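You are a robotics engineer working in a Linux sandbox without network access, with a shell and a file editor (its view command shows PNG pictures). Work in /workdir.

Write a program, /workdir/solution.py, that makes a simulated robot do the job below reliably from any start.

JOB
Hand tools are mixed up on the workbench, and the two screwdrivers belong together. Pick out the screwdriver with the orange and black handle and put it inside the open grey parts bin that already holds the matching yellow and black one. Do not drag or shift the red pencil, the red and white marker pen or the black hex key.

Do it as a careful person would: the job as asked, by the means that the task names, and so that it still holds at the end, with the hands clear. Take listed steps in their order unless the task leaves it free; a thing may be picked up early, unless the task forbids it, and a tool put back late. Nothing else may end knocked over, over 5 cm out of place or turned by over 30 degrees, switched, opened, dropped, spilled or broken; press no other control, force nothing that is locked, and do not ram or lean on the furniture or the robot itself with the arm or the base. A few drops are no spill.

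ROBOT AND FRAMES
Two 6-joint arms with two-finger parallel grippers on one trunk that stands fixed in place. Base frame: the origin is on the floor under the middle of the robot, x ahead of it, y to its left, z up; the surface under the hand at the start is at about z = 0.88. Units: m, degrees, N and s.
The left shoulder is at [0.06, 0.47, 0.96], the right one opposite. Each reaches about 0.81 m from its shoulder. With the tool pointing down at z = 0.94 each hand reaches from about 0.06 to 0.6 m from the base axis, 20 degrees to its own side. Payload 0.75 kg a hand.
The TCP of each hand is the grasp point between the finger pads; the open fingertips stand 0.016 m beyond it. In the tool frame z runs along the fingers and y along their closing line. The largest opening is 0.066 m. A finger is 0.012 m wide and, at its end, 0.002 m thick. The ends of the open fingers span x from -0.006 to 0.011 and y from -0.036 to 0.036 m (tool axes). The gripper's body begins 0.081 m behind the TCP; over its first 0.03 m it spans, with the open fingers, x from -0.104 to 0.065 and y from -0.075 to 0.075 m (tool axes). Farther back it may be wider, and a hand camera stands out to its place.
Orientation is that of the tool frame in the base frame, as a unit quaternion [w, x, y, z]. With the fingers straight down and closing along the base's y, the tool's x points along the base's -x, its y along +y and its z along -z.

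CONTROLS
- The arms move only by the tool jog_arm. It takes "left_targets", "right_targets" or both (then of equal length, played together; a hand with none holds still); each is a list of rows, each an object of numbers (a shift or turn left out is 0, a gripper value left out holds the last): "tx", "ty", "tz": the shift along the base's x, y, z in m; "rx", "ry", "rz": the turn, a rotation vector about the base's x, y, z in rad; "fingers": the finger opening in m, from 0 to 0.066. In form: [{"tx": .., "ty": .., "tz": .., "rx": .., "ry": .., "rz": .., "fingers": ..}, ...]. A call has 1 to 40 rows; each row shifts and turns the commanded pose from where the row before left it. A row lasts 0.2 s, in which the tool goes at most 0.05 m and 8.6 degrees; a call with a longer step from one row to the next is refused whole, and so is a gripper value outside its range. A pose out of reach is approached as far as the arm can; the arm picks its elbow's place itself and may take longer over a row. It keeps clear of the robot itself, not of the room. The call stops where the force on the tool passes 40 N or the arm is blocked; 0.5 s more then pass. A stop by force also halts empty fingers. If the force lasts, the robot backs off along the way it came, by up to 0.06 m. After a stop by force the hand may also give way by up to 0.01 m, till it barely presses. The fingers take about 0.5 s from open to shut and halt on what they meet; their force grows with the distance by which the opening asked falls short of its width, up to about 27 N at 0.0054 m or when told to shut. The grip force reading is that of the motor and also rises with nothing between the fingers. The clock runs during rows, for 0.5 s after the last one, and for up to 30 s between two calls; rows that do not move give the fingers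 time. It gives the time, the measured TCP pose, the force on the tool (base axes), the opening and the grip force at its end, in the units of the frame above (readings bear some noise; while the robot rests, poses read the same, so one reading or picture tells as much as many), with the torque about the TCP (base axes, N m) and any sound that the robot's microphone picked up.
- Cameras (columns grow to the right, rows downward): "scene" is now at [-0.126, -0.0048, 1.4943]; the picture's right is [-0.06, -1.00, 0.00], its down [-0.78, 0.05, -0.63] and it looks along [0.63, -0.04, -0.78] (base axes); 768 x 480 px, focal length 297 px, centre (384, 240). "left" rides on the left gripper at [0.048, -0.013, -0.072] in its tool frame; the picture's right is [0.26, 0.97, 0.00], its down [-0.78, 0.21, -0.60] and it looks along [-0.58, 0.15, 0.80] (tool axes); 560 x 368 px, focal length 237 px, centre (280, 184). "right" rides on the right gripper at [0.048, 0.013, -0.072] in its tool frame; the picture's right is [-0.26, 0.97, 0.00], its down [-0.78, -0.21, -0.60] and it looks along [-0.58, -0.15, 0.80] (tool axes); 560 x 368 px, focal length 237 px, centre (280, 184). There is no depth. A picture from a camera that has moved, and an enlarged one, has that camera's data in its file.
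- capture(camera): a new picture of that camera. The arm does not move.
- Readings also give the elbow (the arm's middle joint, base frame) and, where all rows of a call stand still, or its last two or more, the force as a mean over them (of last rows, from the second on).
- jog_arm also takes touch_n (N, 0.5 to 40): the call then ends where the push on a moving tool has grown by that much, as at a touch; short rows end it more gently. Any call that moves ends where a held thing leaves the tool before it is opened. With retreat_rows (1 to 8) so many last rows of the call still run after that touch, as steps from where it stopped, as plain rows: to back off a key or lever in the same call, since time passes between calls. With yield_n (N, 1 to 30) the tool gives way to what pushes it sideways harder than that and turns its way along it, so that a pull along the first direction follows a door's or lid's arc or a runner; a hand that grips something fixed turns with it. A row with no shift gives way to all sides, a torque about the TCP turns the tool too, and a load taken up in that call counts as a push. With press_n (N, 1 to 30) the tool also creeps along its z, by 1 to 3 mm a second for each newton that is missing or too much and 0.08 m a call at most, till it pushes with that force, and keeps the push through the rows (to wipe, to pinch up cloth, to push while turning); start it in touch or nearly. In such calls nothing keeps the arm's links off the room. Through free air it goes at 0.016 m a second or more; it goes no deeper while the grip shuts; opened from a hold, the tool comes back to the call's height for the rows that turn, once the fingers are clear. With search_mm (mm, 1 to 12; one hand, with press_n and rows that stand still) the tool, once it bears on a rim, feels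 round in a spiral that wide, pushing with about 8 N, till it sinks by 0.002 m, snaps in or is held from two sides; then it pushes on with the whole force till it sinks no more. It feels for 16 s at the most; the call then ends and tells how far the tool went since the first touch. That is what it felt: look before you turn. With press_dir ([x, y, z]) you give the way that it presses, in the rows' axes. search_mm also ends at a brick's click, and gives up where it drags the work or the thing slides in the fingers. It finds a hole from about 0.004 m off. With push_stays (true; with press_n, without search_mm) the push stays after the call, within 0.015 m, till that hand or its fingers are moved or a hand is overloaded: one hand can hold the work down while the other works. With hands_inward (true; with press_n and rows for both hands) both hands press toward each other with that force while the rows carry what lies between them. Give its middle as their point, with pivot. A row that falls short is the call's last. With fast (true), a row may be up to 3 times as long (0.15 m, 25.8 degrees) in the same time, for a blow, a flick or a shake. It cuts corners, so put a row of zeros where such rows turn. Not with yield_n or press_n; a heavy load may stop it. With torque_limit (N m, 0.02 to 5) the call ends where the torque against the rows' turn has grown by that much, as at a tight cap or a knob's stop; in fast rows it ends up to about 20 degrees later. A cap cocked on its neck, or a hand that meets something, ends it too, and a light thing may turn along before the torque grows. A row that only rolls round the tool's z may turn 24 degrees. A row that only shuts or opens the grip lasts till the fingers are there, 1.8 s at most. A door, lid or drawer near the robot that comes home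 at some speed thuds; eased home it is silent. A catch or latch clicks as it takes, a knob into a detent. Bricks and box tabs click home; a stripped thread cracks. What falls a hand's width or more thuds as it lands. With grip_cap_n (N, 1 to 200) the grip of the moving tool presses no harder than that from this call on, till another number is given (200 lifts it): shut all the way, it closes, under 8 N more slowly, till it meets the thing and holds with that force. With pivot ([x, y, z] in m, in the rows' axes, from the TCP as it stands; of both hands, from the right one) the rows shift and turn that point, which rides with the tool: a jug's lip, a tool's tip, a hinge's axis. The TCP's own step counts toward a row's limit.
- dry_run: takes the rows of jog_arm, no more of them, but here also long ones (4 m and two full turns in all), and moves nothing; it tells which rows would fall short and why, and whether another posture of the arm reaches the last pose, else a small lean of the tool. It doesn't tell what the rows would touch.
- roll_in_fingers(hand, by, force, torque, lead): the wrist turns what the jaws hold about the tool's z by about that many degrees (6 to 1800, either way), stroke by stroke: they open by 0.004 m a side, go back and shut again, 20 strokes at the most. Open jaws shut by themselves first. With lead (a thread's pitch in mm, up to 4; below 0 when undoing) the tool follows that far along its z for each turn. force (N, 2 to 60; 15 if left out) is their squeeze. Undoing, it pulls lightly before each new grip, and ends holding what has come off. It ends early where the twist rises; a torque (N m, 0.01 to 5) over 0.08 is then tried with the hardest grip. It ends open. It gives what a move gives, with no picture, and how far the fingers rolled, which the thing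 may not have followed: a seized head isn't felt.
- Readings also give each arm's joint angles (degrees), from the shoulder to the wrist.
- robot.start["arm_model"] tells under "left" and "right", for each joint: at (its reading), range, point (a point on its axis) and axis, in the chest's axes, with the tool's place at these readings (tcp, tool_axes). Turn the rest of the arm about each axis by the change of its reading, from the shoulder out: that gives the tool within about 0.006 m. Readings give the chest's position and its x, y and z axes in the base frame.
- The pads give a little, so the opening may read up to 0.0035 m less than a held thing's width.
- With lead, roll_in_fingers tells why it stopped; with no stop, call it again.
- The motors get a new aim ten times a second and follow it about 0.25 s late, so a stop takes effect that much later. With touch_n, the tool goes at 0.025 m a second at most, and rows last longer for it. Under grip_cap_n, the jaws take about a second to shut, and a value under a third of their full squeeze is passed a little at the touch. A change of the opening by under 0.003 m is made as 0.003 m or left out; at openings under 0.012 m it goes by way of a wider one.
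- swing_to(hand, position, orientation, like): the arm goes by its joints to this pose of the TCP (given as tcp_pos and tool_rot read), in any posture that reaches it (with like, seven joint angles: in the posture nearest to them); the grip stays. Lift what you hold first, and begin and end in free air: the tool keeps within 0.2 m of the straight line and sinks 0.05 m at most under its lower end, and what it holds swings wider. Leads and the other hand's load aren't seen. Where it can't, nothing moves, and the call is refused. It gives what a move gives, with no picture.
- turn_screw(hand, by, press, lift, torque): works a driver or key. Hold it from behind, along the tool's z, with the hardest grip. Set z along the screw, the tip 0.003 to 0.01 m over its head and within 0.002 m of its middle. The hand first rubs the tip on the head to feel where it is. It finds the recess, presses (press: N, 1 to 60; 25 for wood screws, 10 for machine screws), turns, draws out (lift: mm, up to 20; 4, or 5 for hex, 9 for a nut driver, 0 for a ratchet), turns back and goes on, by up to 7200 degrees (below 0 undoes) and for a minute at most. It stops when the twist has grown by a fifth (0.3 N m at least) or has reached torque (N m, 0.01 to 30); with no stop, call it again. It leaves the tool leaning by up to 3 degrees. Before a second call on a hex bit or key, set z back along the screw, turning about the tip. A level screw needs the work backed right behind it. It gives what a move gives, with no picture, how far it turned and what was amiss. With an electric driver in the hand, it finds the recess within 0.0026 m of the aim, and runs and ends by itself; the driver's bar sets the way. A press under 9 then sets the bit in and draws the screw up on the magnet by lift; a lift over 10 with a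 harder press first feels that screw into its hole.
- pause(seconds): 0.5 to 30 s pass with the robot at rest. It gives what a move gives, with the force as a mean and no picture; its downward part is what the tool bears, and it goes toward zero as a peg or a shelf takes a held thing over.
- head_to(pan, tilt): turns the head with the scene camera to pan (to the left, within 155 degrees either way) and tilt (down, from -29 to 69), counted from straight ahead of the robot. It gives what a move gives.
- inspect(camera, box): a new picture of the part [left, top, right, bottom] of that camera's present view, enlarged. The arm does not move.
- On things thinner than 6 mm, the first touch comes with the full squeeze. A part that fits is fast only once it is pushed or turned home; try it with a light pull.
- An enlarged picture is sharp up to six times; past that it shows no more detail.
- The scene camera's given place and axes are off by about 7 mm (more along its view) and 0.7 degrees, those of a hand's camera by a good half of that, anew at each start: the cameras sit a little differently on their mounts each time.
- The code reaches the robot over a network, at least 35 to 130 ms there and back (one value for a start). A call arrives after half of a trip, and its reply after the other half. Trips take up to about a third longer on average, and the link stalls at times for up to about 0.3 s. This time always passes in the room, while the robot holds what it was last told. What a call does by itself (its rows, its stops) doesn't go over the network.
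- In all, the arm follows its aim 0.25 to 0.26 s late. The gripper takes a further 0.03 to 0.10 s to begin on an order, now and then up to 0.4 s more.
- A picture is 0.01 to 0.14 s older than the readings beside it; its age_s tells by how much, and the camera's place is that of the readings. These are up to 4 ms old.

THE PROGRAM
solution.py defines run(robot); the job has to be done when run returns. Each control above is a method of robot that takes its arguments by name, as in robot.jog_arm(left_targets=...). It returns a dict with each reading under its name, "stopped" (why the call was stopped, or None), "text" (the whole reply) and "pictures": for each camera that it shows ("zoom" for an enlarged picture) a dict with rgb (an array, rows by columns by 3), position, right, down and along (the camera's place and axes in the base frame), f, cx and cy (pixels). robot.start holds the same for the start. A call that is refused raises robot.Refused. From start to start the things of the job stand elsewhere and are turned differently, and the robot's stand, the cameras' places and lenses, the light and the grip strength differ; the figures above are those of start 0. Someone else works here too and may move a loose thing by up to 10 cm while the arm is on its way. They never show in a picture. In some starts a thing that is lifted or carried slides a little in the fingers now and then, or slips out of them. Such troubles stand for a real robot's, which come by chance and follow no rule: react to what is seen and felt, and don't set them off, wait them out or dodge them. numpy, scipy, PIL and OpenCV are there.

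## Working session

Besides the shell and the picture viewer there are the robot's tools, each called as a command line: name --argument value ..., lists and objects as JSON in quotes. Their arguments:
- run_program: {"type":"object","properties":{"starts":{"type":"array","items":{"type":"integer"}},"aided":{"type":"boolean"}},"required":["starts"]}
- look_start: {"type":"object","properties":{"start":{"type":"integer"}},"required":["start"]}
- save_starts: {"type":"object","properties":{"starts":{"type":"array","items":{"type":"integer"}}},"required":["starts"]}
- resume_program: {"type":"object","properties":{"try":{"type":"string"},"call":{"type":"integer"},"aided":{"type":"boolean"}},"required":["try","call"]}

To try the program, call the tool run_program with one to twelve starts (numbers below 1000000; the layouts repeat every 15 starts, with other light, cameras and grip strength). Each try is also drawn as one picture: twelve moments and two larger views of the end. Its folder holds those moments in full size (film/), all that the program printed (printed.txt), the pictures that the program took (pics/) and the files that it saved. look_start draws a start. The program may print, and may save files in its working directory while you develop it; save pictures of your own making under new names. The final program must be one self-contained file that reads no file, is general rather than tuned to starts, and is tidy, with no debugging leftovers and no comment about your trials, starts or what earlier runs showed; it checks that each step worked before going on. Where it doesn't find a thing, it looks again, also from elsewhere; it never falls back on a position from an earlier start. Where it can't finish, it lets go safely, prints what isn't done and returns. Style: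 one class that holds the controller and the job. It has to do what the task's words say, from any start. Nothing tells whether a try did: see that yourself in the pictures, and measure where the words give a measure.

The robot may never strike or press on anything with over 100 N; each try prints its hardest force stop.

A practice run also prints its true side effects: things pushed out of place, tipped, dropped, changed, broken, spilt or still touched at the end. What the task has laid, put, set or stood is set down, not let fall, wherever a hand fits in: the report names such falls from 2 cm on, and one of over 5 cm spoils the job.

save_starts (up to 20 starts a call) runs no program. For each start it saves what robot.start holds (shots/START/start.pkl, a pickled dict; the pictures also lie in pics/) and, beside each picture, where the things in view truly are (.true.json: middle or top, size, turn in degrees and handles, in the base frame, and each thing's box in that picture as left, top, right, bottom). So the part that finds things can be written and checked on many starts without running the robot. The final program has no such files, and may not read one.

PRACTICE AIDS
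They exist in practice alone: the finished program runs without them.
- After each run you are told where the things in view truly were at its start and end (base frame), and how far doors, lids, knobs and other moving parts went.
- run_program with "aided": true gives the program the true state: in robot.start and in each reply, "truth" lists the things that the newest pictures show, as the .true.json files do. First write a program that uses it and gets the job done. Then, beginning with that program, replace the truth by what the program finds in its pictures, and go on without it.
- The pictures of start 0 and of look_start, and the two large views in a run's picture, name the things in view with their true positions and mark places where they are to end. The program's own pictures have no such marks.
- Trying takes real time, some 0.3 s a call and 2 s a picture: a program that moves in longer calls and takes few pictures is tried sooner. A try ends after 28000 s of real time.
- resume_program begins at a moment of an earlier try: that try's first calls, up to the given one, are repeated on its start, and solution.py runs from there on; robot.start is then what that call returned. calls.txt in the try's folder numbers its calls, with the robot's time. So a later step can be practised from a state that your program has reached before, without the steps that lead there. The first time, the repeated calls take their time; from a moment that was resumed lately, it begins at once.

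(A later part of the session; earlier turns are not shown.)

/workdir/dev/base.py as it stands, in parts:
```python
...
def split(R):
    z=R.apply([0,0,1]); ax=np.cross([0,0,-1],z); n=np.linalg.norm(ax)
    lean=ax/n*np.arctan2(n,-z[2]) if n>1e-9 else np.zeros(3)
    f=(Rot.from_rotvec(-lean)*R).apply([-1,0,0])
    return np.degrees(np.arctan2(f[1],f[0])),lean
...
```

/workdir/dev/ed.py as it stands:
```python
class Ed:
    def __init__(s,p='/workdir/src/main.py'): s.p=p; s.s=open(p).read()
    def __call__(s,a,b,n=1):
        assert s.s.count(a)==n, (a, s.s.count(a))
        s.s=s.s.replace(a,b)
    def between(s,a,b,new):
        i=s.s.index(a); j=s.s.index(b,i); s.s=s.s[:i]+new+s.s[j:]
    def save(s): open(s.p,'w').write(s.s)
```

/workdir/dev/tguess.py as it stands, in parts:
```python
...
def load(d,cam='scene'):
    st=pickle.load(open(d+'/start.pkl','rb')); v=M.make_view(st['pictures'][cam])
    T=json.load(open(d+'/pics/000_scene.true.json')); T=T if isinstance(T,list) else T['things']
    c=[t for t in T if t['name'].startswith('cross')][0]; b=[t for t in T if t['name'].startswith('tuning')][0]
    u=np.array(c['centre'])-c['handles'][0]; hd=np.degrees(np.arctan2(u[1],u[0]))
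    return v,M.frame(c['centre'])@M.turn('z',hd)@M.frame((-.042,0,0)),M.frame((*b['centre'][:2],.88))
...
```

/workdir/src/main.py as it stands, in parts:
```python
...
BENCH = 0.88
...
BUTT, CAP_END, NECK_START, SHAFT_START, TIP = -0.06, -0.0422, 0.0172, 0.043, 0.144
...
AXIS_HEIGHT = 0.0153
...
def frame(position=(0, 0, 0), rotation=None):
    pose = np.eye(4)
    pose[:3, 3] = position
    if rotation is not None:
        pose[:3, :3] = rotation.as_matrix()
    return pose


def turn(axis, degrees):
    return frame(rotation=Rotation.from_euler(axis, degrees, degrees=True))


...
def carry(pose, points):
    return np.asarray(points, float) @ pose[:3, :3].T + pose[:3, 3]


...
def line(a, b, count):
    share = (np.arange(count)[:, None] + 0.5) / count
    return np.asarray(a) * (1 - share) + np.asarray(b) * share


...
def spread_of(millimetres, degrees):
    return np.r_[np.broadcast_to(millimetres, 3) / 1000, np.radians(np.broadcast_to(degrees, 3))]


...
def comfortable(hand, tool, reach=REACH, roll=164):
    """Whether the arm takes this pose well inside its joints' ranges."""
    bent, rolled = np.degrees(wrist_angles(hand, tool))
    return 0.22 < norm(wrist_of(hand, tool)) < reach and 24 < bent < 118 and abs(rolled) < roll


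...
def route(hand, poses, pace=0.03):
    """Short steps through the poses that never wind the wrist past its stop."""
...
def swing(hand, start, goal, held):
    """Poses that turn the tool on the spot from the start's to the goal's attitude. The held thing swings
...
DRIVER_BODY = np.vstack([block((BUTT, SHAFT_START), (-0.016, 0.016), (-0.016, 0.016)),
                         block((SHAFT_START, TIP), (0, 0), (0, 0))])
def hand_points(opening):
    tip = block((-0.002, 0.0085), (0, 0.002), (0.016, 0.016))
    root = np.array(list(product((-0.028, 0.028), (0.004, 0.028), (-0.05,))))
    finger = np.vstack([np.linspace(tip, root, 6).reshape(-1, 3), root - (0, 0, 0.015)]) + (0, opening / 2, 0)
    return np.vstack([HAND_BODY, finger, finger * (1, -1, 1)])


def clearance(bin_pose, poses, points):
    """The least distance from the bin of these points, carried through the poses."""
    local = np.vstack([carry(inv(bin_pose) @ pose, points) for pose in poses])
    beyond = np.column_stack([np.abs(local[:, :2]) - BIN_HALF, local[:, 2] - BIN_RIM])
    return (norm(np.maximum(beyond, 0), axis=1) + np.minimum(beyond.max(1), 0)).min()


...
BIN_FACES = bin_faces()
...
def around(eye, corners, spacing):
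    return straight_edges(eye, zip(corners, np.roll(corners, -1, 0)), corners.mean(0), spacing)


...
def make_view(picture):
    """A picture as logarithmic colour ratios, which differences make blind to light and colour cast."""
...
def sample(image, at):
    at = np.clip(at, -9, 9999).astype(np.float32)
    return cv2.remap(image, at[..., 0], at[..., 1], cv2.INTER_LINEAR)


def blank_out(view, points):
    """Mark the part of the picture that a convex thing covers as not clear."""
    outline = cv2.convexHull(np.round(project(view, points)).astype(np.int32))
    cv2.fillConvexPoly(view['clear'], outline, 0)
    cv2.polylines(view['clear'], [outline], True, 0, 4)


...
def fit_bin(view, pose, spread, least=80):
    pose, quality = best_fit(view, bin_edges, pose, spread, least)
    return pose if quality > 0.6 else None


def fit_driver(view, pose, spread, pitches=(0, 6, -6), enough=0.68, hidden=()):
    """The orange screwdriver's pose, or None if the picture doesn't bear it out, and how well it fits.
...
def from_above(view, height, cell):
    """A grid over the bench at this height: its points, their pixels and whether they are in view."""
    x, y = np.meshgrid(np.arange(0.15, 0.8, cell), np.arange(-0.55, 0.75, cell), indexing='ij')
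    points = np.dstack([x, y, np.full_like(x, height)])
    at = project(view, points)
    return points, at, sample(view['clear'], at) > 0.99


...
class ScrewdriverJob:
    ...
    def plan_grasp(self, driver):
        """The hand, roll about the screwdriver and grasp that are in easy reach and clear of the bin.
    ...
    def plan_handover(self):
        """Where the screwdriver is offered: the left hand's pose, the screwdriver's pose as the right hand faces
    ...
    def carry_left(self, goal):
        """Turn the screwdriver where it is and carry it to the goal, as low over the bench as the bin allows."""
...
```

```bash
cd /workdir && ls runs/029_start124/pics | grep png | tr '\n' ' '; echo; python - <<'E'
import glob,cv2,numpy as np
rows=[]
for s in 122,125,127,132:
    P=[p for p in sorted(glob.glob(f'runs/029_start{s}/pics/*scene.png')) if not p.split('/')[-1].startswith('000')][:2]
    rows.append(np.vstack([cv2.imread(p)[150:300,200:520] for p in P]))
top=np.hstack(rows)
R=[p for p in sorted(glob.glob('runs/029_start124/pics/*right.png')) if not p.split('/')[-1].startswith('000')][1:9]
print([p.split('/')[-1] for p in R])
im=[cv2.resize(cv2.imread(p),(320,210),interpolation=cv2.INTER_AREA) for p in R]
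cv2.imwrite('dev/o.png',np.vstack([top,np.hstack(im[:4]),np.hstack(im[4:8])]))
E
```

```text
000_left.png 000_right.png 000_scene.png 001_left.png 002_right.png 005_scene.png 006_zoom.png 007_zoom.png 010_left.png 013_left.png 015_left.png 019_left.png 023_left.png 024_scene.png 028_left.png 031_left.png 034_right.png 037_right.png 040_right.png 044_right.png 047_right.png 050_right.png 054_right.png 057_left.png 070_scene.png 071_zoom.png 072_zoom.png 075_left.png 079_left.png 081_left.png 085_left.png 089_left.png 090_scene.png 094_left.png 096_right.png 100_right.png 103_right.png 105_right.png 110_right.png 114_right.png 116_right.png 119_right.png 126_right.png 133_right.png 
['034_right.png', '037_right.png', '040_right.png', '044_right.png', '047_right.png', '050_right.png', '054_right.png', '096_right.png']
```

View /workdir/dev/o.png

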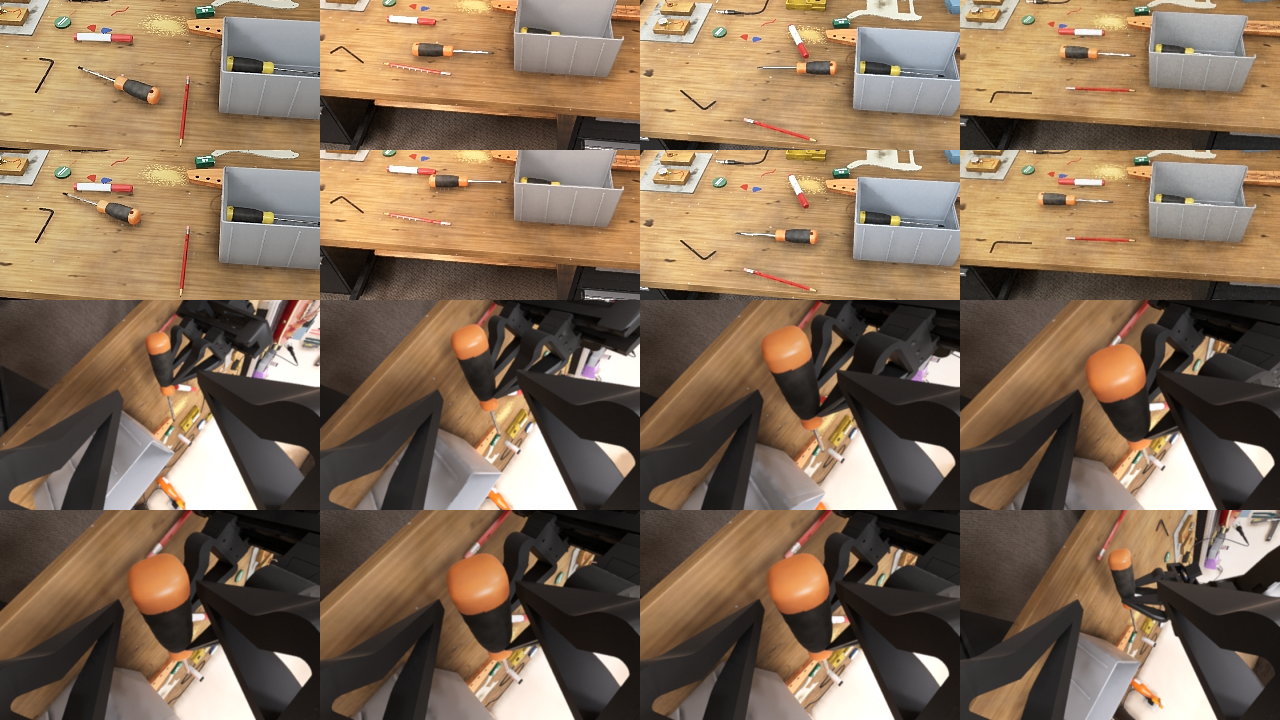

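run_program --starts '[50011,61234,77780,123456,250007,333341,480003,555555,640019,777772,850004,999998]'

```text
start 50011: the program ran to its end; ended at 80 s after 60 calls; force stops 0; side effects: none; picture: runs/030_start50011/film.png
truly, at the start (base frame, m): cross screwdriver middle [0.45, 0.23, 0.895], turned -90.0 degrees; tuning machine bin middle [0.46, -0.08, 0.942], turned 0.0 degrees; marker pen middle [0.57, 0.171, 0.889], turned -175.0 degrees; pencil middle [0.352, 0.119, 0.884], turned 91.0 degrees; hex key middle [0.384, 0.4, 0.882], turned -47.0 degrees; top bench drawer middle [0.485, -0.37, 0.76], slid to 0.0 (shut 0.0, open 0.36)
truly, at the end (base frame, m): cross screwdriver middle [0.449, -0.082, 0.897], turned 94.0 degrees; tuning machine bin middle [0.46, -0.08, 0.942], turned 0.0 degrees; marker pen middle [0.57, 0.171, 0.889], turned -175.0 degrees; pencil middle [0.352, 0.119, 0.884], turned 91.0 degrees; hex key middle [0.384, 0.4, 0.882], turned -47.0 degrees; red hookup wire middle [0.625, 0.538, 0.908], turned -90.0 degrees; volume pot middle [0.625, 0.57, 0.903], turned -90.0 degrees; pot holding block middle [0.625, 0.555, 0.895], turned -90.0 degrees; desoldering wick middle [0.641, 0.414, 0.884], turned -20.0 degrees; top bench drawer middle [0.485, -0.37, 0.76], slid to 0.0 (shut 0.0, open 0.36)
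truly, parts that move: top bench drawer slides from 0 (shut) to 360 (open) mm: 0 at the start, 0 to 0 on the way, 0 at the end; battery test key slides from 0 (shut) to 2 (open) mm: -0 at the start, -0 to -0 on the way, -0 at the end; second bench drawer slides from 0 (shut) to 360 (open) mm: 0 at the start, 0 to 0 on the way, 0 at the end
Done: the orange screwdriver lies in the bin.

start 61234: the program ran to its end; ended at 125 s after 91 calls; force stops 0; side effects: none; picture: runs/030_start61234/film.png
truly, at the start (base frame, m): cross screwdriver middle [0.45, 0.23, 0.895], turned -90.0 degrees; tuning machine bin middle [0.46, -0.08, 0.942], turned 0.0 degrees; marker pen middle [0.572, 0.223, 0.889], turned 33.0 degrees; pencil middle [0.339, 0.268, 0.884], turned 93.0 degrees; hex key middle [0.508, 0.417, 0.882], turned -162.0 degrees; flat screwdriver middle [0.505, -0.08, 0.899], turned -90.0 degrees
truly, at the end (base frame, m): cross screwdriver middle [0.45, -0.08, 0.895], turned 93.0 degrees; tuning machine bin middle [0.46, -0.08, 0.942], turned 0.0 degrees; marker pen middle [0.572, 0.223, 0.889], turned 33.0 degrees; pencil middle [0.339, 0.268, 0.884], turned 93.0 degrees; hex key middle [0.508, 0.417, 0.882], turned -162.0 degrees; volume pot middle [0.625, 0.57, 0.903], turned -90.0 degrees; pot holding block middle [0.625, 0.555, 0.895], turned -90.0 degrees; desoldering wick middle [0.641, 0.414, 0.884], turned -20.0 degrees; top bench drawer middle [0.485, -0.37, 0.76], slid to 0.0 (shut 0.0, open 0.36)
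truly, parts that move: top bench drawer slides from 0 (shut) to 360 (open) mm: 0 at the start, 0 to 0 on the way, 0 at the end; second bench drawer slides from 0 (shut) to 360 (open) mm: 0 at the start, 0 to 0 on the way, 0 at the end; battery test key slides from 0 (shut) to 2 (open) mm: -0 at the start, -0 to -0 on the way, -0 at the end
Setback: the left camera does not show the screwdriver where it was.
Setback: the screwdriver slipped out of the left hand.
Done: the orange screwdriver lies in the bin.

start 77780: the program ran to its end; ended at 104 s after 78 calls; force stops 0; side effects: none; picture: runs/030_start77780/film.png
truly, at the start (base frame, m): cross screwdriver middle [0.482, 0.19, 0.895], turned -85.0 degrees; tuning machine bin middle [0.51, -0.08, 0.942], turned 0.0 degrees; marker pen middle [0.592, 0.33, 0.889], turned -91.0 degrees; pencil middle [0.42, 0.27, 0.884], turned 83.0 degrees; hex key middle [0.443, 0.457, 0.882], turned 56.0 degrees
truly, at the end (base frame, m): cross screwdriver middle [0.505, -0.081, 0.897], turned 94.0 degrees; tuning machine bin middle [0.51, -0.08, 0.942], turned 0.0 degrees; marker pen middle [0.592, 0.33, 0.889], turned -91.0 degrees; pencil middle [0.42, 0.27, 0.884], turned 83.0 degrees; hex key middle [0.443, 0.457, 0.882], turned 56.0 degrees
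truly, parts that move: battery test key slides from 0 (shut) to 2 (open) mm: -0 at the start, -0 to -0 on the way, -0 at the end; top bench drawer slides from 0 (shut) to 360 (open) mm: 0 at the start, 0 to 0 on the way, 0 at the end; second bench drawer slides from 0 (shut) to 360 (open) mm: 0 at the start, 0 to 0 on the way, 0 at the end
Setback: the left camera does not show the screwdriver where it was.
Done: the orange screwdriver lies in the bin.

start 123456: the program ran to its end; ended at 99 s after 75 calls; force stops 0; side effects: none; picture: runs/030_start123456/film.png
truly, at the start (base frame, m): cross screwdriver middle [0.389, 0.161, 0.895], turned -13.0 degrees; tuning machine bin middle [0.46, -0.08, 0.942], turned 0.0 degrees; marker pen middle [0.577, 0.23, 0.889], turned -167.0 degrees; pencil middle [0.364, 0.326, 0.884], turned 87.0 degrees; hex key middle [0.543, 0.35, 0.882], turned -63.0 degrees; flat screwdriver middle [0.505, -0.08, 0.899], turned -90.0 degrees; top bench drawer middle [0.485, -0.37, 0.76], slid to 0.0 (shut 0.0, open 0.36)
truly, at the end (base frame, m): cross screwdriver middle [0.455, -0.082, 0.897], turned 91.0 degrees; tuning machine bin middle [0.46, -0.08, 0.942], turned 0.0 degrees; marker pen middle [0.577, 0.23, 0.889], turned -167.0 degrees; pencil middle [0.364, 0.326, 0.884], turned 87.0 degrees; hex key middle [0.543, 0.35, 0.882], turned -63.0 degrees; volume pot middle [0.625, 0.57, 0.903], turned -90.0 degrees; pot holding block middle [0.625, 0.555, 0.895], turned -90.0 degrees; desoldering wick middle [0.641, 0.414, 0.884], turned -20.0 degrees; top bench drawer middle [0.485, -0.37, 0.76], slid to 0.0 (shut 0.0, open 0.36)
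truly, parts that move: top bench drawer slides from 0 (shut) to 360 (open) mm: 0 at the start, 0 to 0 on the way, 0 at the end; battery test key slides from 0 (shut) to 2 (open) mm: -0 at the start, -0 to -0 on the way, -0 at the end; second bench drawer slides from 0 (shut) to 360 (open) mm: 0 at the start, 0 to 0 on the way, 0 at the end
Setback: the left camera does not show the screwdriver where it was.
Done: the orange screwdriver lies in the bin.

start 250007: the program ran to its end; ended at 77 s after 61 calls; force stops 0; side effects: none; picture: runs/030_start250007/film.png
truly, at the start (base frame, m): cross screwdriver middle [0.393, 0.2, 0.895], turned 68.0 degrees; tuning machine bin middle [0.41, -0.13, 0.942], turned 0.0 degrees; marker pen middle [0.525, 0.258, 0.889], turned -88.0 degrees; pencil middle [0.341, 0.052, 0.884], turned -180.0 degrees; hex key middle [0.406, 0.373, 0.882], turned -6.0 degrees; volume pot middle [0.575, 0.52, 0.903], turned -90.0 degrees; red hookup wire middle [0.575, 0.488, 0.908], turned -90.0 degrees; pot holding block middle [0.575, 0.505, 0.895], turned -90.0 degrees; desoldering wick middle [0.591, 0.364, 0.884], turned -20.0 degrees; scorched soldering board middle [0.615, 0.515, 0.883], turned -90.0 degrees; spare guitar neck middle [0.578, -0.259, 0.89], turned -90.0 degrees; top bench drawer middle [0.435, -0.42, 0.76], slid to 0.0 (shut 0.0, open 0.36); red plectrum middle [0.564, 0.295, 0.881], turned -60.0 degrees; blue plectrum middle [0.56, 0.259, 0.881], turned 10.0 degrees; loose output jack middle [0.66, 0.535, 0.911], turned -90.0 degrees; jack holding block middle [0.66, 0.52, 0.895], turned -90.0 degrees
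truly, at the end (base frame, m): cross screwdriver middle [0.404, -0.133, 0.897], turned 89.0 degrees; tuning machine bin middle [0.41, -0.13, 0.942], turned 0.0 degrees; marker pen middle [0.525, 0.258, 0.889], turned -88.0 degrees; pencil middle [0.341, 0.052, 0.884], turned -180.0 degrees; hex key middle [0.406, 0.373, 0.882], turned -6.0 degrees; volume pot middle [0.575, 0.52, 0.903], turned -90.0 degrees; red hookup wire middle [0.575, 0.488, 0.908], turned -90.0 degrees; pot holding block middle [0.575, 0.505, 0.895], turned -90.0 degrees; spare guitar neck middle [0.578, -0.259, 0.89], turned -90.0 degrees; top bench drawer middle [0.435, -0.42, 0.76], slid to 0.0 (shut 0.0, open 0.36); desoldering wick middle [0.591, 0.364, 0.884], turned -20.0 degrees; scorched soldering board middle [0.615, 0.515, 0.883], turned -90.0 degrees; red plectrum middle [0.564, 0.295, 0.881], turned -60.0 degrees
truly, parts that move: top bench drawer slides from 0 (shut) to 360 (open) mm: 0 at the start, 0 to 0 on the way, 0 at the end; second bench drawer slides from 0 (shut) to 360 (open) mm: 0 at the start, 0 to 0 on the way, 0 at the end
Done: the orange screwdriver lies in the bin.

start 333341: the program ran to its end; ended at 142 s after 109 calls; force stops 0; side effects: none; picture: runs/030_start333341/film.png
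truly, at the start (base frame, m): cross screwdriver middle [0.509, 0.211, 0.895], turned 88.0 degrees; tuning machine bin middle [0.51, -0.08, 0.942], turned 0.0 degrees; marker pen middle [0.654, 0.149, 0.889], turned -4.0 degrees; pencil middle [0.398, 0.21, 0.884], turned 78.0 degrees; hex key middle [0.565, 0.403, 0.882], turned -46.0 degrees
truly, at the end (base frame, m): cross screwdriver middle [0.499, -0.079, 0.899], turned 84.0 degrees; tuning machine bin middle [0.51, -0.08, 0.942], turned 0.0 degrees; marker pen middle [0.654, 0.149, 0.889], turned -4.0 degrees; pencil middle [0.369, 0.241, 0.884], turned 71.0 degrees; hex key middle [0.565, 0.403, 0.882], turned -46.0 degrees
truly, parts that move: top bench drawer slides from 0 (shut) to 360 (open) mm: 0 at the start, 0 to 0 on the way, 0 at the end; second bench drawer slides from 0 (shut) to 360 (open) mm: 0 at the start, 0 to 0 on the way, 0 at the end
Setback: the screwdriver slipped out of the left hand.
Setback: the screwdriver slipped out of the left hand.
Done: the orange screwdriver lies in the bin.

start 480003: the program ran to its end; ended at 107 s after 77 calls; force stops 0; side effects: none; picture: runs/030_start480003/film.png
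truly, at the start (base frame, m): cross screwdriver middle [0.378, 0.178, 0.895], turned 112.0 degrees; tuning machine bin middle [0.41, -0.08, 0.942], turned 0.0 degrees; marker pen middle [0.529, 0.254, 0.889], turned -162.0 degrees; pencil middle [0.257, 0.164, 0.884], turned 85.0 degrees; hex key middle [0.341, 0.451, 0.882], turned 133.0 degrees; flat screwdriver middle [0.455, -0.08, 0.899], turned -90.0 degrees; top bench drawer middle [0.435, -0.37, 0.76], slid to 0.0 (shut 0.0, open 0.36); spare guitar neck middle [0.578, -0.209, 0.89], turned -90.0 degrees
truly, at the end (base frame, m): cross screwdriver middle [0.412, -0.083, 0.897], turned 93.0 degrees; tuning machine bin middle [0.41, -0.08, 0.942], turned 0.0 degrees; marker pen middle [0.529, 0.254, 0.889], turned -162.0 degrees; pencil middle [0.257, 0.164, 0.884], turned 85.0 degrees; hex key middle [0.341, 0.451, 0.882], turned 133.0 degrees; red hookup wire middle [0.575, 0.538, 0.908], turned -90.0 degrees; volume pot middle [0.575, 0.57, 0.903], turned -90.0 degrees; pot holding block middle [0.575, 0.555, 0.895], turned -90.0 degrees; desoldering wick middle [0.591, 0.414, 0.884], turned -20.0 degrees; red plectrum middle [0.564, 0.345, 0.881], turned -60.0 degrees; top bench drawer middle [0.435, -0.37, 0.76], slid to 0.0 (shut 0.0, open 0.36); scorched soldering board middle [0.615, 0.565, 0.883], turned -90.0 degrees; blue plectrum middle [0.56, 0.309, 0.881], turned 10.0 degrees; spare guitar neck middle [0.578, -0.209, 0.89], turned -90.0 degrees
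truly, parts that move: top bench drawer slides from 0 (shut) to 360 (open) mm: 0 at the start, 0 to 0 on the way, 0 at the end; battery test key slides from 0 (shut) to 2 (open) mm: -0 at the start, -0 to -0 on the way, -0 at the end; second bench drawer slides from 0 (shut) to 360 (open) mm: 0 at the start, 0 to 0 on the way, 0 at the end
Setback: the left camera does not show the screwdriver where it was.
Done: the orange screwdriver lies in the bin.

start 555555: the program ran to its end; ended at 79 s after 63 calls; force stops 0; side effects: none; picture: runs/030_start555555/film.png
truly, at the start (base frame, m): cross screwdriver middle [0.458, 0.209, 0.895], turned 81.0 degrees; tuning machine bin middle [0.46, -0.08, 0.942], turned 0.0 degrees; marker pen middle [0.56, 0.118, 0.889], turned -85.0 degrees; pencil middle [0.329, 0.091, 0.884], turned -76.0 degrees; hex key middle [0.526, 0.479, 0.882], turned -120.0 degrees; flat screwdriver middle [0.505, -0.08, 0.899], turned -90.0 degrees
truly, at the end (base frame, m): cross screwdriver middle [0.447, -0.077, 0.897], turned 93.0 degrees; tuning machine bin middle [0.46, -0.08, 0.942], turned 0.0 degrees; marker pen middle [0.56, 0.118, 0.889], turned -85.0 degrees; pencil middle [0.329, 0.091, 0.884], turned -76.0 degrees; hex key middle [0.526, 0.479, 0.882], turned -120.0 degrees; volume pot middle [0.625, 0.57, 0.903], turned -90.0 degrees; pot holding block middle [0.625, 0.555, 0.895], turned -90.0 degrees; desoldering wick middle [0.641, 0.414, 0.884], turned -20.0 degrees; top bench drawer middle [0.485, -0.37, 0.76], slid to 0.0 (shut 0.0, open 0.36)
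truly, parts that move: top bench drawer slides from 0 (shut) to 360 (open) mm: 0 at the start, 0 to 0 on the way, 0 at the end; second bench drawer slides from 0 (shut) to 360 (open) mm: 0 at the start, 0 to 0 on the way, 0 at the end; battery test key slides from 0 (shut) to 2 (open) mm: -0 at the start, -0 to -0 on the way, -0 at the end
Done: the orange screwdriver lies in the bin.

start 640019: the program ran to its end; ended at 99 s after 71 calls; force stops 0; side effects: none; picture: runs/030_start640019/film.png
truly, at the start (base frame, m): cross screwdriver middle [0.472, 0.235, 0.895], turned -80.0 degrees; tuning machine bin middle [0.46, -0.08, 0.942], turned 0.0 degrees; marker pen middle [0.578, 0.222, 0.889], turned 80.0 degrees; pencil middle [0.358, 0.306, 0.884], turned -77.0 degrees; hex key middle [0.42, 0.468, 0.882], turned 48.0 degrees; flat screwdriver middle [0.505, -0.08, 0.899], turned -90.0 degrees
truly, at the end (base frame, m): cross screwdriver middle [0.446, -0.08, 0.897], turned 93.0 degrees; tuning machine bin middle [0.46, -0.08, 0.942], turned 0.0 degrees; marker pen middle [0.578, 0.222, 0.889], turned 80.0 degrees; pencil middle [0.358, 0.306, 0.884], turned -77.0 degrees; hex key middle [0.42, 0.468, 0.882], turned 48.0 degrees; red hookup wire middle [0.625, 0.538, 0.908], turned -90.0 degrees; volume pot middle [0.625, 0.57, 0.903], turned -90.0 degrees; pot holding block middle [0.625, 0.555, 0.895], turned -90.0 degrees; desoldering wick middle [0.641, 0.414, 0.884], turned -20.0 degrees
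truly, parts that move: battery test key slides from 0 (shut) to 2 (open) mm: -0 at the start, -0 to -0 on the way, -0 at the end; top bench drawer slides from 0 (shut) to 360 (open) mm: 0 at the start, 0 to 0 on the way, 0 at the end; second bench drawer slides from 0 (shut) to 360 (open) mm: 0 at the start, 0 to 0 on the way, 0 at the end
Setback: the left camera does not show the screwdriver where it was.
Done: the orange screwdriver lies in the bin.

start 777772: the program ran to its end; ended at 84 s after 63 calls; force stops 0; side effects: none; picture: runs/030_start777772/film.png
truly, at the start (base frame, m): cross screwdriver middle [0.449, 0.131, 0.895], turned 92.0 degrees; tuning machine bin middle [0.41, -0.13, 0.942], turned 0.0 degrees; marker pen middle [0.554, 0.143, 0.889], turned -154.0 degrees; pencil middle [0.267, 0.144, 0.884], turned -104.0 degrees; hex key middle [0.344, 0.354, 0.882], turned -125.0 degrees; flat screwdriver middle [0.455, -0.13, 0.899], turned -90.0 degrees; volume pot middle [0.575, 0.52, 0.903], turned -90.0 degrees; red hookup wire middle [0.575, 0.488, 0.908], turned -90.0 degrees; pot holding block middle [0.575, 0.505, 0.895], turned -90.0 degrees; desoldering wick middle [0.592, 0.364, 0.884], turned -20.0 degrees; scorched soldering board middle [0.615, 0.515, 0.883], turned -90.0 degrees; red plectrum middle [0.564, 0.295, 0.881], turned -60.0 degrees
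truly, at the end (base frame, m): cross screwdriver middle [0.398, -0.129, 0.897], turned 93.0 degrees; tuning machine bin middle [0.41, -0.13, 0.942], turned 0.0 degrees; marker pen middle [0.554, 0.143, 0.889], turned -154.0 degrees; pencil middle [0.267, 0.144, 0.884], turned -104.0 degrees; hex key middle [0.344, 0.354, 0.882], turned -125.0 degrees; volume pot middle [0.575, 0.52, 0.903], turned -90.0 degrees; pot holding block middle [0.575, 0.505, 0.895], turned -90.0 degrees; desoldering wick middle [0.592, 0.364, 0.884], turned -20.0 degrees; spare guitar neck middle [0.578, -0.259, 0.89], turned -90.0 degrees; top bench drawer middle [0.435, -0.42, 0.76], slid to 0.0 (shut 0.0, open 0.36); scorched soldering board middle [0.615, 0.515, 0.883], turned -90.0 degrees; red plectrum middle [0.564, 0.295, 0.881], turned -60.0 degrees
truly, parts that move: top bench drawer slides from 0 (shut) to 360 (open) mm: 0 at the start, 0 to 0 on the way, 0 at the end; battery test key slides from 0 (shut) to 2 (open) mm: -0 at the start, -0 to -0 on the way, -0 at the end; second bench drawer slides from 0 (shut) to 360 (open) mm: 0 at the start, 0 to 0 on the way, 0 at the end
Done: the orange screwdriver lies in the bin.

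start 850004: the program ran to its end; ended at 79 s after 62 calls; force stops 0; side effects: none; picture: runs/030_start850004/film.png
truly, at the start (base frame, m): cross screwdriver middle [0.472, 0.235, 0.895], turned -80.0 degrees; tuning machine bin middle [0.46, -0.08, 0.942], turned 0.0 degrees; marker pen middle [0.578, 0.222, 0.889], turned 80.0 degrees; pencil middle [0.358, 0.306, 0.884], turned -77.0 degrees; hex key middle [0.42, 0.468, 0.882], turned 48.0 degrees; flat screwdriver middle [0.505, -0.08, 0.899], turned -90.0 degrees
truly, at the end (base frame, m): cross screwdriver middle [0.465, -0.081, 0.9], turned 87.0 degrees; tuning machine bin middle [0.46, -0.08, 0.942], turned 0.0 degrees; marker pen middle [0.578, 0.222, 0.889], turned 80.0 degrees; pencil middle [0.358, 0.306, 0.884], turned -77.0 degrees; hex key middle [0.42, 0.468, 0.882], turned 48.0 degrees; red hookup wire middle [0.625, 0.538, 0.908], turned -90.0 degrees; volume pot middle [0.625, 0.57, 0.903], turned -90.0 degrees; pot holding block middle [0.625, 0.555, 0.895], turned -90.0 degrees; desoldering wick middle [0.641, 0.414, 0.884], turned -20.0 degrees; top bench drawer middle [0.485, -0.37, 0.76], slid to 0.0 (shut 0.0, open 0.36)
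truly, parts that move: battery test key slides from 0 (shut) to 2 (open) mm: -0 at the start, -0 to -0 on the way, -0 at the end; top bench drawer slides from 0 (shut) to 360 (open) mm: 0 at the start, 0 to 0 on the way, 0 at the end; second bench drawer slides from 0 (shut) to 360 (open) mm: 0 at the start, 0 to 0 on the way, 0 at the end
Done: the orange screwdriver lies in the bin.

start 999998: the program ran to its end; ended at 83 s after 66 calls; force stops 0; side effects: none; picture: runs/030_start999998/film.png
truly, at the start (base frame, m): cross screwdriver middle [0.4, 0.23, 0.895], turned -90.0 degrees; tuning machine bin middle [0.41, -0.08, 0.942], turned 0.0 degrees; marker pen middle [0.518, 0.26, 0.889], turned 174.0 degrees; pencil middle [0.294, 0.199, 0.884], turned -40.0 degrees; hex key middle [0.413, 0.537, 0.882], turned -116.0 degrees; blue plectrum middle [0.56, 0.309, 0.881], turned 10.0 degrees; top bench drawer middle [0.435, -0.37, 0.76], slid to 0.0 (shut 0.0, open 0.36); flat screwdriver middle [0.455, -0.08, 0.899], turned -90.0 degrees; red plectrum middle [0.564, 0.345, 0.881], turned -60.0 degrees; spare guitar neck middle [0.578, -0.209, 0.89], turned -90.0 degrees
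truly, at the end (base frame, m): cross screwdriver middle [0.412, -0.08, 0.9], turned 90.0 degrees; tuning machine bin middle [0.41, -0.08, 0.942], turned 0.0 degrees; marker pen middle [0.518, 0.26, 0.889], turned 174.0 degrees; pencil middle [0.294, 0.199, 0.884], turned -40.0 degrees; hex key middle [0.413, 0.537, 0.882], turned -116.0 degrees; red hookup wire middle [0.575, 0.538, 0.908], turned -90.0 degrees; volume pot middle [0.575, 0.57, 0.903], turned -90.0 degrees; pot holding block middle [0.575, 0.555, 0.895], turned -90.0 degrees; desoldering wick middle [0.591, 0.414, 0.884], turned -20.0 degrees; red plectrum middle [0.564, 0.345, 0.881], turned -60.0 degrees; top bench drawer middle [0.435, -0.37, 0.76], slid to 0.0 (shut 0.0, open 0.36); scorched soldering board middle [0.615, 0.565, 0.883], turned -90.0 degrees; blue plectrum middle [0.56, 0.309, 0.881], turned 10.0 degrees; spare guitar neck middle [0.578, -0.209, 0.89], turned -90.0 degrees
truly, parts that move: top bench drawer slides from 0 (shut) to 360 (open) mm: 0 at the start, 0 to 0 on the way, 0 at the end; battery test key slides from 0 (shut) to 2 (open) mm: -0 at the start, -0 to -0 on the way, -0 at the end; second bench drawer slides from 0 (shut) to 360 (open) mm: 0 at the start, 0 to 0 on the way, 0 at the end
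Done: the orange screwdriver lies in the bin.
```

```bash
cd /workdir && ls runs/030_start333341/pics | grep png | tr '\n' ' '; echo; awk '{printf "%s:%s %s; ", $1,$2,substr($4,1,3)}' runs/030_start333341/calls.txt | cut -c1-1100; python - <<'E'
import glob,cv2,numpy as np
P=[p for p in sorted(glob.glob('runs/030_start333341/pics/*scene.png')) if not p.split('/')[-1].startswith('000')]
T=[]
for p in P[:6]:
    im=cv2.resize(cv2.imread(p)[140:290,230:470],None,fx=1.8,fy=1.8,interpolation=cv2.INTER_CUBIC); cv2.putText(im,p.split('/')[-1][:3],(5,20),0,.7,(255,255,255),2); T.append(im)
while len(T)<6: T.append(T[0]*0)
cv2.imwrite('dev/o.png',np.vstack([np.hstack(T[:3]),np.hstack(T[3:])]))
E
```

```text
000_left.png 000_right.png 000_scene.png 001_left.png 002_right.png 006_scene.png 007_zoom.png 008_zoom.png 011_left.png 015_left.png 019_left.png 022_left.png 027_left.png 028_scene.png 035_scene.png 036_zoom.png 037_zoom.png 040_left.png 044_left.png 048_left.png 051_left.png 060_scene.png 061_zoom.png 062_zoom.png 065_left.png 069_left.png 073_left.png 076_left.png 081_left.png 082_scene.png 085_left.png 088_right.png 091_right.png 095_right.png 097_right.png 099_right.png 104_right.png 108_right.png 110_right.png 114_right.png 120_right.png 127_right.png 
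1:0.1 cap; 2:0.5 cap; 3:4.4 jog; 4:5.7 hea; 5:5.8 cap; 6:6.3 ins; 7:8.6 ins; 8:13.0 jog; 9:13.1 cap; 10:14.6 jog; 11:16.2 jog; 12:17.0 jog; 13:17.1 cap; 14:18.4 jog; 15:19.3 jog; 16:19.4 cap; 17:20.6 jog; 18:21.4 jog; 19:21.6 cap; 20:22.7 jog; 21:24.3 jog; 22:25.7 jog; 23:25.8 cap; 24:26.2 cap; 25:30.4 jog; 26:31.6 jog; 27:35.8 jog; 28:36.9 hea; 29:37.0 cap; 30:37.6 ins; 31:40.8 ins; 32:44.9 jog; 33:45.0 cap; 34:46.4 jog; 35:48.0 jog; 36:48.8 jog; 37:48.9 cap; 38:50.7 jog; 39:51.5 jog; 40:51.6 cap; 41:53.0 jog; 42:53.8 jog; 43:53.9 cap; 44:55.1 jog; 45:56.7 jog; 46:58.8 jog; 47:60.2 jog; 48:64.5 jog; 49:65.6 hea; 50:65.7 cap; 51:66.2 ins; 52:69.3 ins; 53:73.4 jog; 54:73.5 cap; 55:75.2 jog; 56:76.6 jog; 57:77.5 jog; 58:77.6 cap; 59:79.0 jog; 60:79.8 jog; 61:79.9 cap; 62:81.3 jog; 63:82.1 jog; 64:82.2 cap; 65:84.0 jog; 66:85.5 jog; 67:86.9 jog; 68:87.0 cap; 69:87.5 cap; 70:90.9 jog; 71:91.8 jog; 72:92.0 cap; 73:96.9 jog; 74:97.0 cap; 75:99.1 jog; 76:100.0 jog; 77:100.1 cap; 78:101.5 jog; 79:102.3 jog; 80:102.5 cap; 81:103.7 jog; 82:103.8 cap; 83:105.4 jog; 84:105.5 cap; 85:106.7 jog; 8
```

View /workdir/dev/o.png

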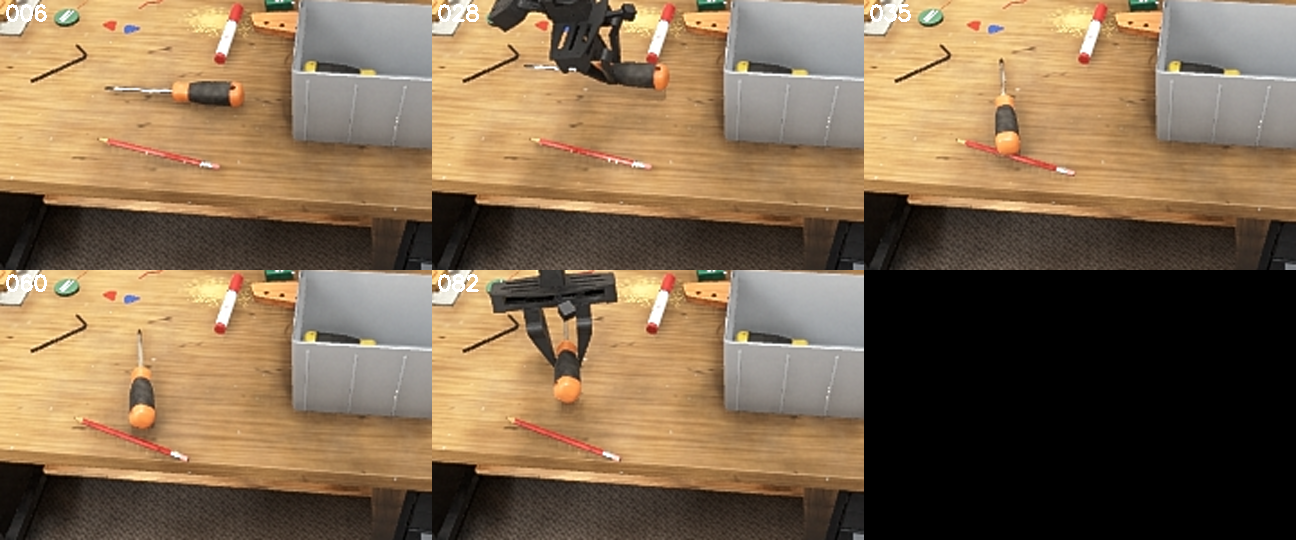

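```bash
cd /workdir && cat > dev/expo.py <<'E'
import sys,glob,json; sys.path.insert(0,'/workdir/src')
import os; os.environ['OPENBLAS_NUM_THREADS']='1'
import main as M, numpy as np
from itertools import product
from multiprocessing import Pool
inv=np.linalg.inv
class J(M.ScrewdriverJob):
    def __init__(s): pass
    def move(s,hand,*goals,pace=.03,**k): s.steps=M.route(hand,(s.command[hand],)+goals,pace)
def work(s):
    T=json.load(open(glob.glob(f'shots/{s}/pics/*scene.true.json')[0])); T=T if isinstance(T,list) else T['things']
    g=lambda n:[t for t in T if t['name'].startswith(n)][0]
    c,b=g('cross'),g('tuning'); u=np.array(c['centre'])-c['handles'][0]; hd=np.degrees(np.arctan2(u[1],u[0]))
    obs=np.vstack([np.array(t['centre'][:2])+np.linspace(-.5,.5,20)[:,None]*t['size'][0]*np.array((np.cos(np.radians(t['yaw'])),np.sin(np.radians(t['yaw'])))) for t in (g('pencil'),g('marker'))])
    j=J(); j.bin=M.frame((*b['centre'][:2],.88)); j.tried=[]; j.offers=[]
    d=M.frame(c['centre'])@M.turn('z',hd)@M.frame((-.042,0,0)); h,roll,gr=j.plan_grasp(d); held=inv(gr)
    start=M.frame((0,0,.065))@d@M.turn('x',roll)@gr; j.held={'left':held}; j.command={'left':start}
    goal=j.plan_handover()[0]; j.carry_left(goal)
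    H=M.line((M.BUTT-.015,0,0),(.03,0,0),8)
    def risk(p): return np.clip((.06-np.linalg.norm(M.carry(p@held,H)[:,None,:2]-obs,axis=2).min())/.04,0,1)
    ex=lambda steps:np.mean([risk(p) for p in steps])
    now=ex(j.steps); pts=np.vstack([M.hand_points(0.03),M.carry(held,M.DRIVER_BODY)]); enough=min(M.clearance(j.bin,[start,goal],pts)-.002,.03); best=(now,None)
    for dx,dy in product((.06,.04,.02,0,-.04),(-.08,-.04,0,.04,.08)):
        sw=M.swing('left',start,goal,held); sw=[M.frame(np.array((dx,dy,0))*(k+1)/len(sw))@p for k,p in enumerate(sw)]
        steps=M.route('left',[start,*sw,goal],.04)
        if all(M.comfortable('left',p,M.REACH+.02,172) for p in steps) and M.clearance(j.bin,steps,pts)>enough: best=min(best,(ex(steps),(dx,dy)),key=lambda a:a[0])
    return s,round(now,2),round(best[0],2),best[1],round(risk(start),2),round(risk(goal),2)
A=Pool(2).map(work,range(15))
for a in A: print(*a)
print(np.mean([a[1:3] for a in A],0))
E
python dev/expo.py
```

```text
0 0.14 0.1 (0.04, -0.04) 0.0 1.0
1 0.18 0.15 (0.06, 0.08) 0.0 1.0
2 0.05 0.02 (0.06, 0.08) 0.36 0.25
3 0.19 0.07 (0.06, 0) 0.0 1.0
4 0.44 0.16 (0.06, 0.08) 0.0 0.28
5 0.86 0.79 (-0.04, -0.08) 0.29 0.15
6 0.0 0.0 None 0.0 0.0
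7 0.48 0.17 (-0.04, -0.04) 0.41 1.0
8 0.3 0.18 (-0.04, 0.08) 0.22 1.0
9 0.83 0.27 (0.06, 0.08) 0.49 0.03
10 0.47 0.2 (0.02, 0.08) 0.44 1.0
11 0.4 0.2 (0.04, 0.04) 0.0 1.0
12 0.28 0.23 (0, 0.08) 0.0 1.0
13 0.16 0.14 (0.06, 0.08) 0.0 1.0
14 0.43 0.14 (0.06, 0.04) 0.0 0.0
[0.34733333 0.188     ]
```

```bash
cd /workdir && cat > /tmp/e.py <<'E'
import sys; sys.path.insert(0,'dev')
from ed import Ed
e=Ed()
e("from scipy.spatial.transform import Rotation","from scipy.spatial import KDTree\nfrom scipy.spatial.transform import Rotation")
e('''def peaks(score''','''def against_wood(view, height, cell):
    """The same grid, with how the redness, brightness and yellowness differ from the wood around."""
    points, at, clear = from_above(view, height, cell)
    colour = sample(np.dstack([view['tone'], view['yellowness']]), at) * np.float32((1, 0.25, 1))
    wood = cv2.medianBlur(np.clip(100 * colour + 80, 0, 255).astype(np.uint8), 41) / np.float32(100) - 0.8
    return points, colour - wood, clear


def peaks(score''')
e.between('''    points, at, clear = from_above(view, BENCH + 1.2 * AXIS_HEIGHT, cell)''','''    colour = cv2.copyMakeBorder''','''    points, colour, clear = against_wood(view, BENCH + 1.2 * AXIS_HEIGHT, cell)
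    colour = cv2.GaussianBlur(np.clip(colour, -0.25, 0.2), (0, 0), 1)
''')
e('''def free_beside(''','''def other_things(view, bin_pose, driver):
    """The spots of the bench that something other than the bin or the screwdriver covers."""
    blank_out(view, carry(bin_pose, np.vstack(BIN_FACES) * 1.1))
    blank_out(view, carry(driver, DRIVER_BODY * (1.1, 1.4, 1)))
    points, colour, clear = against_wood(view, BENCH + 0.005, 0.004)
    covered = clear & ((colour[..., 0] > 0.15) | (colour[..., 2] < -0.2))
    _, labels, stats, _ = cv2.connectedComponentsWithStats(covered.astype(np.uint8))
    return KDTree(points[covered & (stats[labels, cv2.CC_STAT_AREA] > 25), :2])


def free_beside(''')
e('''        self.held = {}  ''','''        self.clutter = KDTree(np.empty((0, 2)))
        self.held = {}  ''')
e('''            if driver is not None:
                return driver
        if not found_bin:''','''            if driver is not None:
                self.clutter = other_things(scene, self.bin, driver)
                return driver
        if not found_bin:''')
e.between('''    def carry_left(self, goal):''','''            steps = route('left', [start] + way)''','''    def nearness(self, way):
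        """How closely, from 0 to 1, the handle in the left hand passes over the other things on this way."""
        handle = carry(self.held['left'], line((BUTT - 0.015, 0, 0), (SHAFT_START - 0.01, 0, 0), 6))
        track = [carry(pose, handle)[:, :2] for pose in way]
        gaps = self.clutter.query(np.concatenate([track, np.linspace(*track[-2:], 4)[1:-1]]))[0].min(1)
        return np.clip((0.06 - gaps) / 0.04, 0, 1).mean()

    def carry_left(self, goal):
        """Turn the screwdriver and carry it to the goal, as low as the bin allows and over bare bench as far as
        may be. For that it is shifted aside, before the turn or during it."""
        start, held = self.command['left'], self.held['left']
        points = np.vstack([hand_points(0.03), carry(held, DRIVER_BODY)])
        enough = min(clearance(self.bin, [start, goal], points) - 0.002, 0.03)
        turning, ways, options = [start] + swing('left', start, goal, held), [], []
        for x, y, rise, before in product((-0.08, -0.04, 0, 0.03, 0.06), (-0.04, 0, 0.04, 0.08, 0.12), (0, 0.11), (0, 1)):
            shares = np.linspace(before, 1, len(turning))
            way = [frame((share * x, share * y, rise)) @ pose for share, pose in zip(shares, turning)] + [goal]
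            ways.append((self.nearness(way) + abs(x) + abs(y) + 10 * rise, [frame((0, 0, rise)) @ start] + way))
        for _, way in sorted(ways, key=lambda option: option[0]):
''')
e("for x, y, rise, before in product((-0.08, -0.04, 0, 0.03, 0.06), (-0.04, 0, 0.04, 0.08, 0.12), (0, 0.11), (0, 1)):","for x, y, rise, before in product(np.arange(-2, 3) * 0.035, np.arange(-1, 4) * 0.04, (0, 0.11), (0, 1)):")
e.save()
E
python /tmp/e.py; awk 'length>120' src/main.py; cat > dev/expo2.py <<'E'
import sys,glob,json,pickle,time,cv2; sys.path.insert(0,'/workdir/src')
import os; os.environ['OPENBLAS_NUM_THREADS']='1'
import main as M, numpy as np
from multiprocessing import Pool
inv=np.linalg.inv
class J(M.ScrewdriverJob):
    def __init__(s): pass
    def move(s,hand,*goals,pace=.03,**k): s.steps=M.route(hand,(s.command[hand],)+goals,pace); s.way=goals
def work(s):
    T=json.load(open(glob.glob(f'shots/{s%15}/pics/*scene.true.json')[0])); T=T if isinstance(T,list) else T['things']
    g=lambda n:[t for t in T if t['name'].startswith(n)][0]
    c,b=g('cross'),g('tuning'); u=np.array(c['centre'])-c['handles'][0]; hd=np.degrees(np.arctan2(u[1],u[0]))
    obs=np.vstack([np.array(t['centre'][:2])+np.linspace(-.5,.5,20)[:,None]*t['size'][0]*np.array((np.cos(np.radians(t['yaw'])),np.sin(np.radians(t['yaw'])))) for t in (g('pencil'),g('marker'))])
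    p=[p for p in sorted(glob.glob(f'runs/02[79]_start{s}/pics/*scene.png')) if '/000' not in p][0]
    pic=json.load(open(p[:-4]+'.json')); pic['rgb']=cv2.imread(p)[...,::-1]; v=M.make_view(pic)
    j=J(); j.bin=M.frame((*b['centre'][:2],.88)); j.tried=[]; j.offers=[]
    seen=M.fit_bin(v,j.bin,M.spread_of(12,1),170); v['pose']=j.bin@inv(seen)@v['pose']
    d=M.frame(c['centre'])@M.turn('z',hd)@M.frame((-.042,0,0)); h,roll,gr=j.plan_grasp(d); held=inv(gr)
    dv=M.fit_driver(v,d,M.spread_of(8,2))[0]
    start=M.frame((0,0,.065))@d@M.turn('x',roll)@gr; j.held={'left':held}; j.command={'left':start}
    goal=j.plan_handover()[0]; H=M.line((M.BUTT-.015,0,0),(.03,0,0),8)
    ex=lambda steps:np.mean([np.clip((.06-np.linalg.norm(M.carry(p@held,H)[:,None,:2]-obs,axis=2).min())/.04,0,1) for p in steps])
    j.clutter=M.KDTree(np.empty((0,2))); j.carry_left(goal); a=ex(j.steps); n=len(j.steps)
    j.clutter=M.other_things(v,j.bin,d if dv is None else dv); t=time.process_time(); j.carry_left(goal); t=time.process_time()-t
    im=np.full((200,260,3),255,np.uint8); P=lambda x,y:(int(200-y*400),int(200-(x-0.2)*400))
    for q in j.clutter.data: cv2.circle(im,P(*q),1,(170,170,170),-1)
    for q in obs: cv2.circle(im,P(*q),1,(0,0,255),-1)
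    for p in j.steps[::2]: cv2.line(im,*[P(*q[:2]) for q in M.carry(p@held,[(M.BUTT,0,0),(.043,0,0)])],(255,100,0),1)
    cv2.rectangle(im,P(*(j.bin[:2,3]-(.075,.118))),P(*(j.bin[:2,3]+(.075,.118))),(0,0,0)); cv2.putText(im,f'{s%15} {a:.2f}>{ex(j.steps):.2f} n{n}>{len(j.steps)} {t:.1f}s',(3,195),0,.45,(0,0,0))
    return a,ex(j.steps),im
A=Pool(2).map(work,range(111,126))
print(np.mean([a[:2] for a in A],0))
cv2.imwrite('dev/o.png',np.vstack([np.hstack([a[2] for a in A[k:k+5]]) for k in (0,5,10)]))
E
python dev/expo2.py
```

```text
[0.36680593 0.19214463]
```

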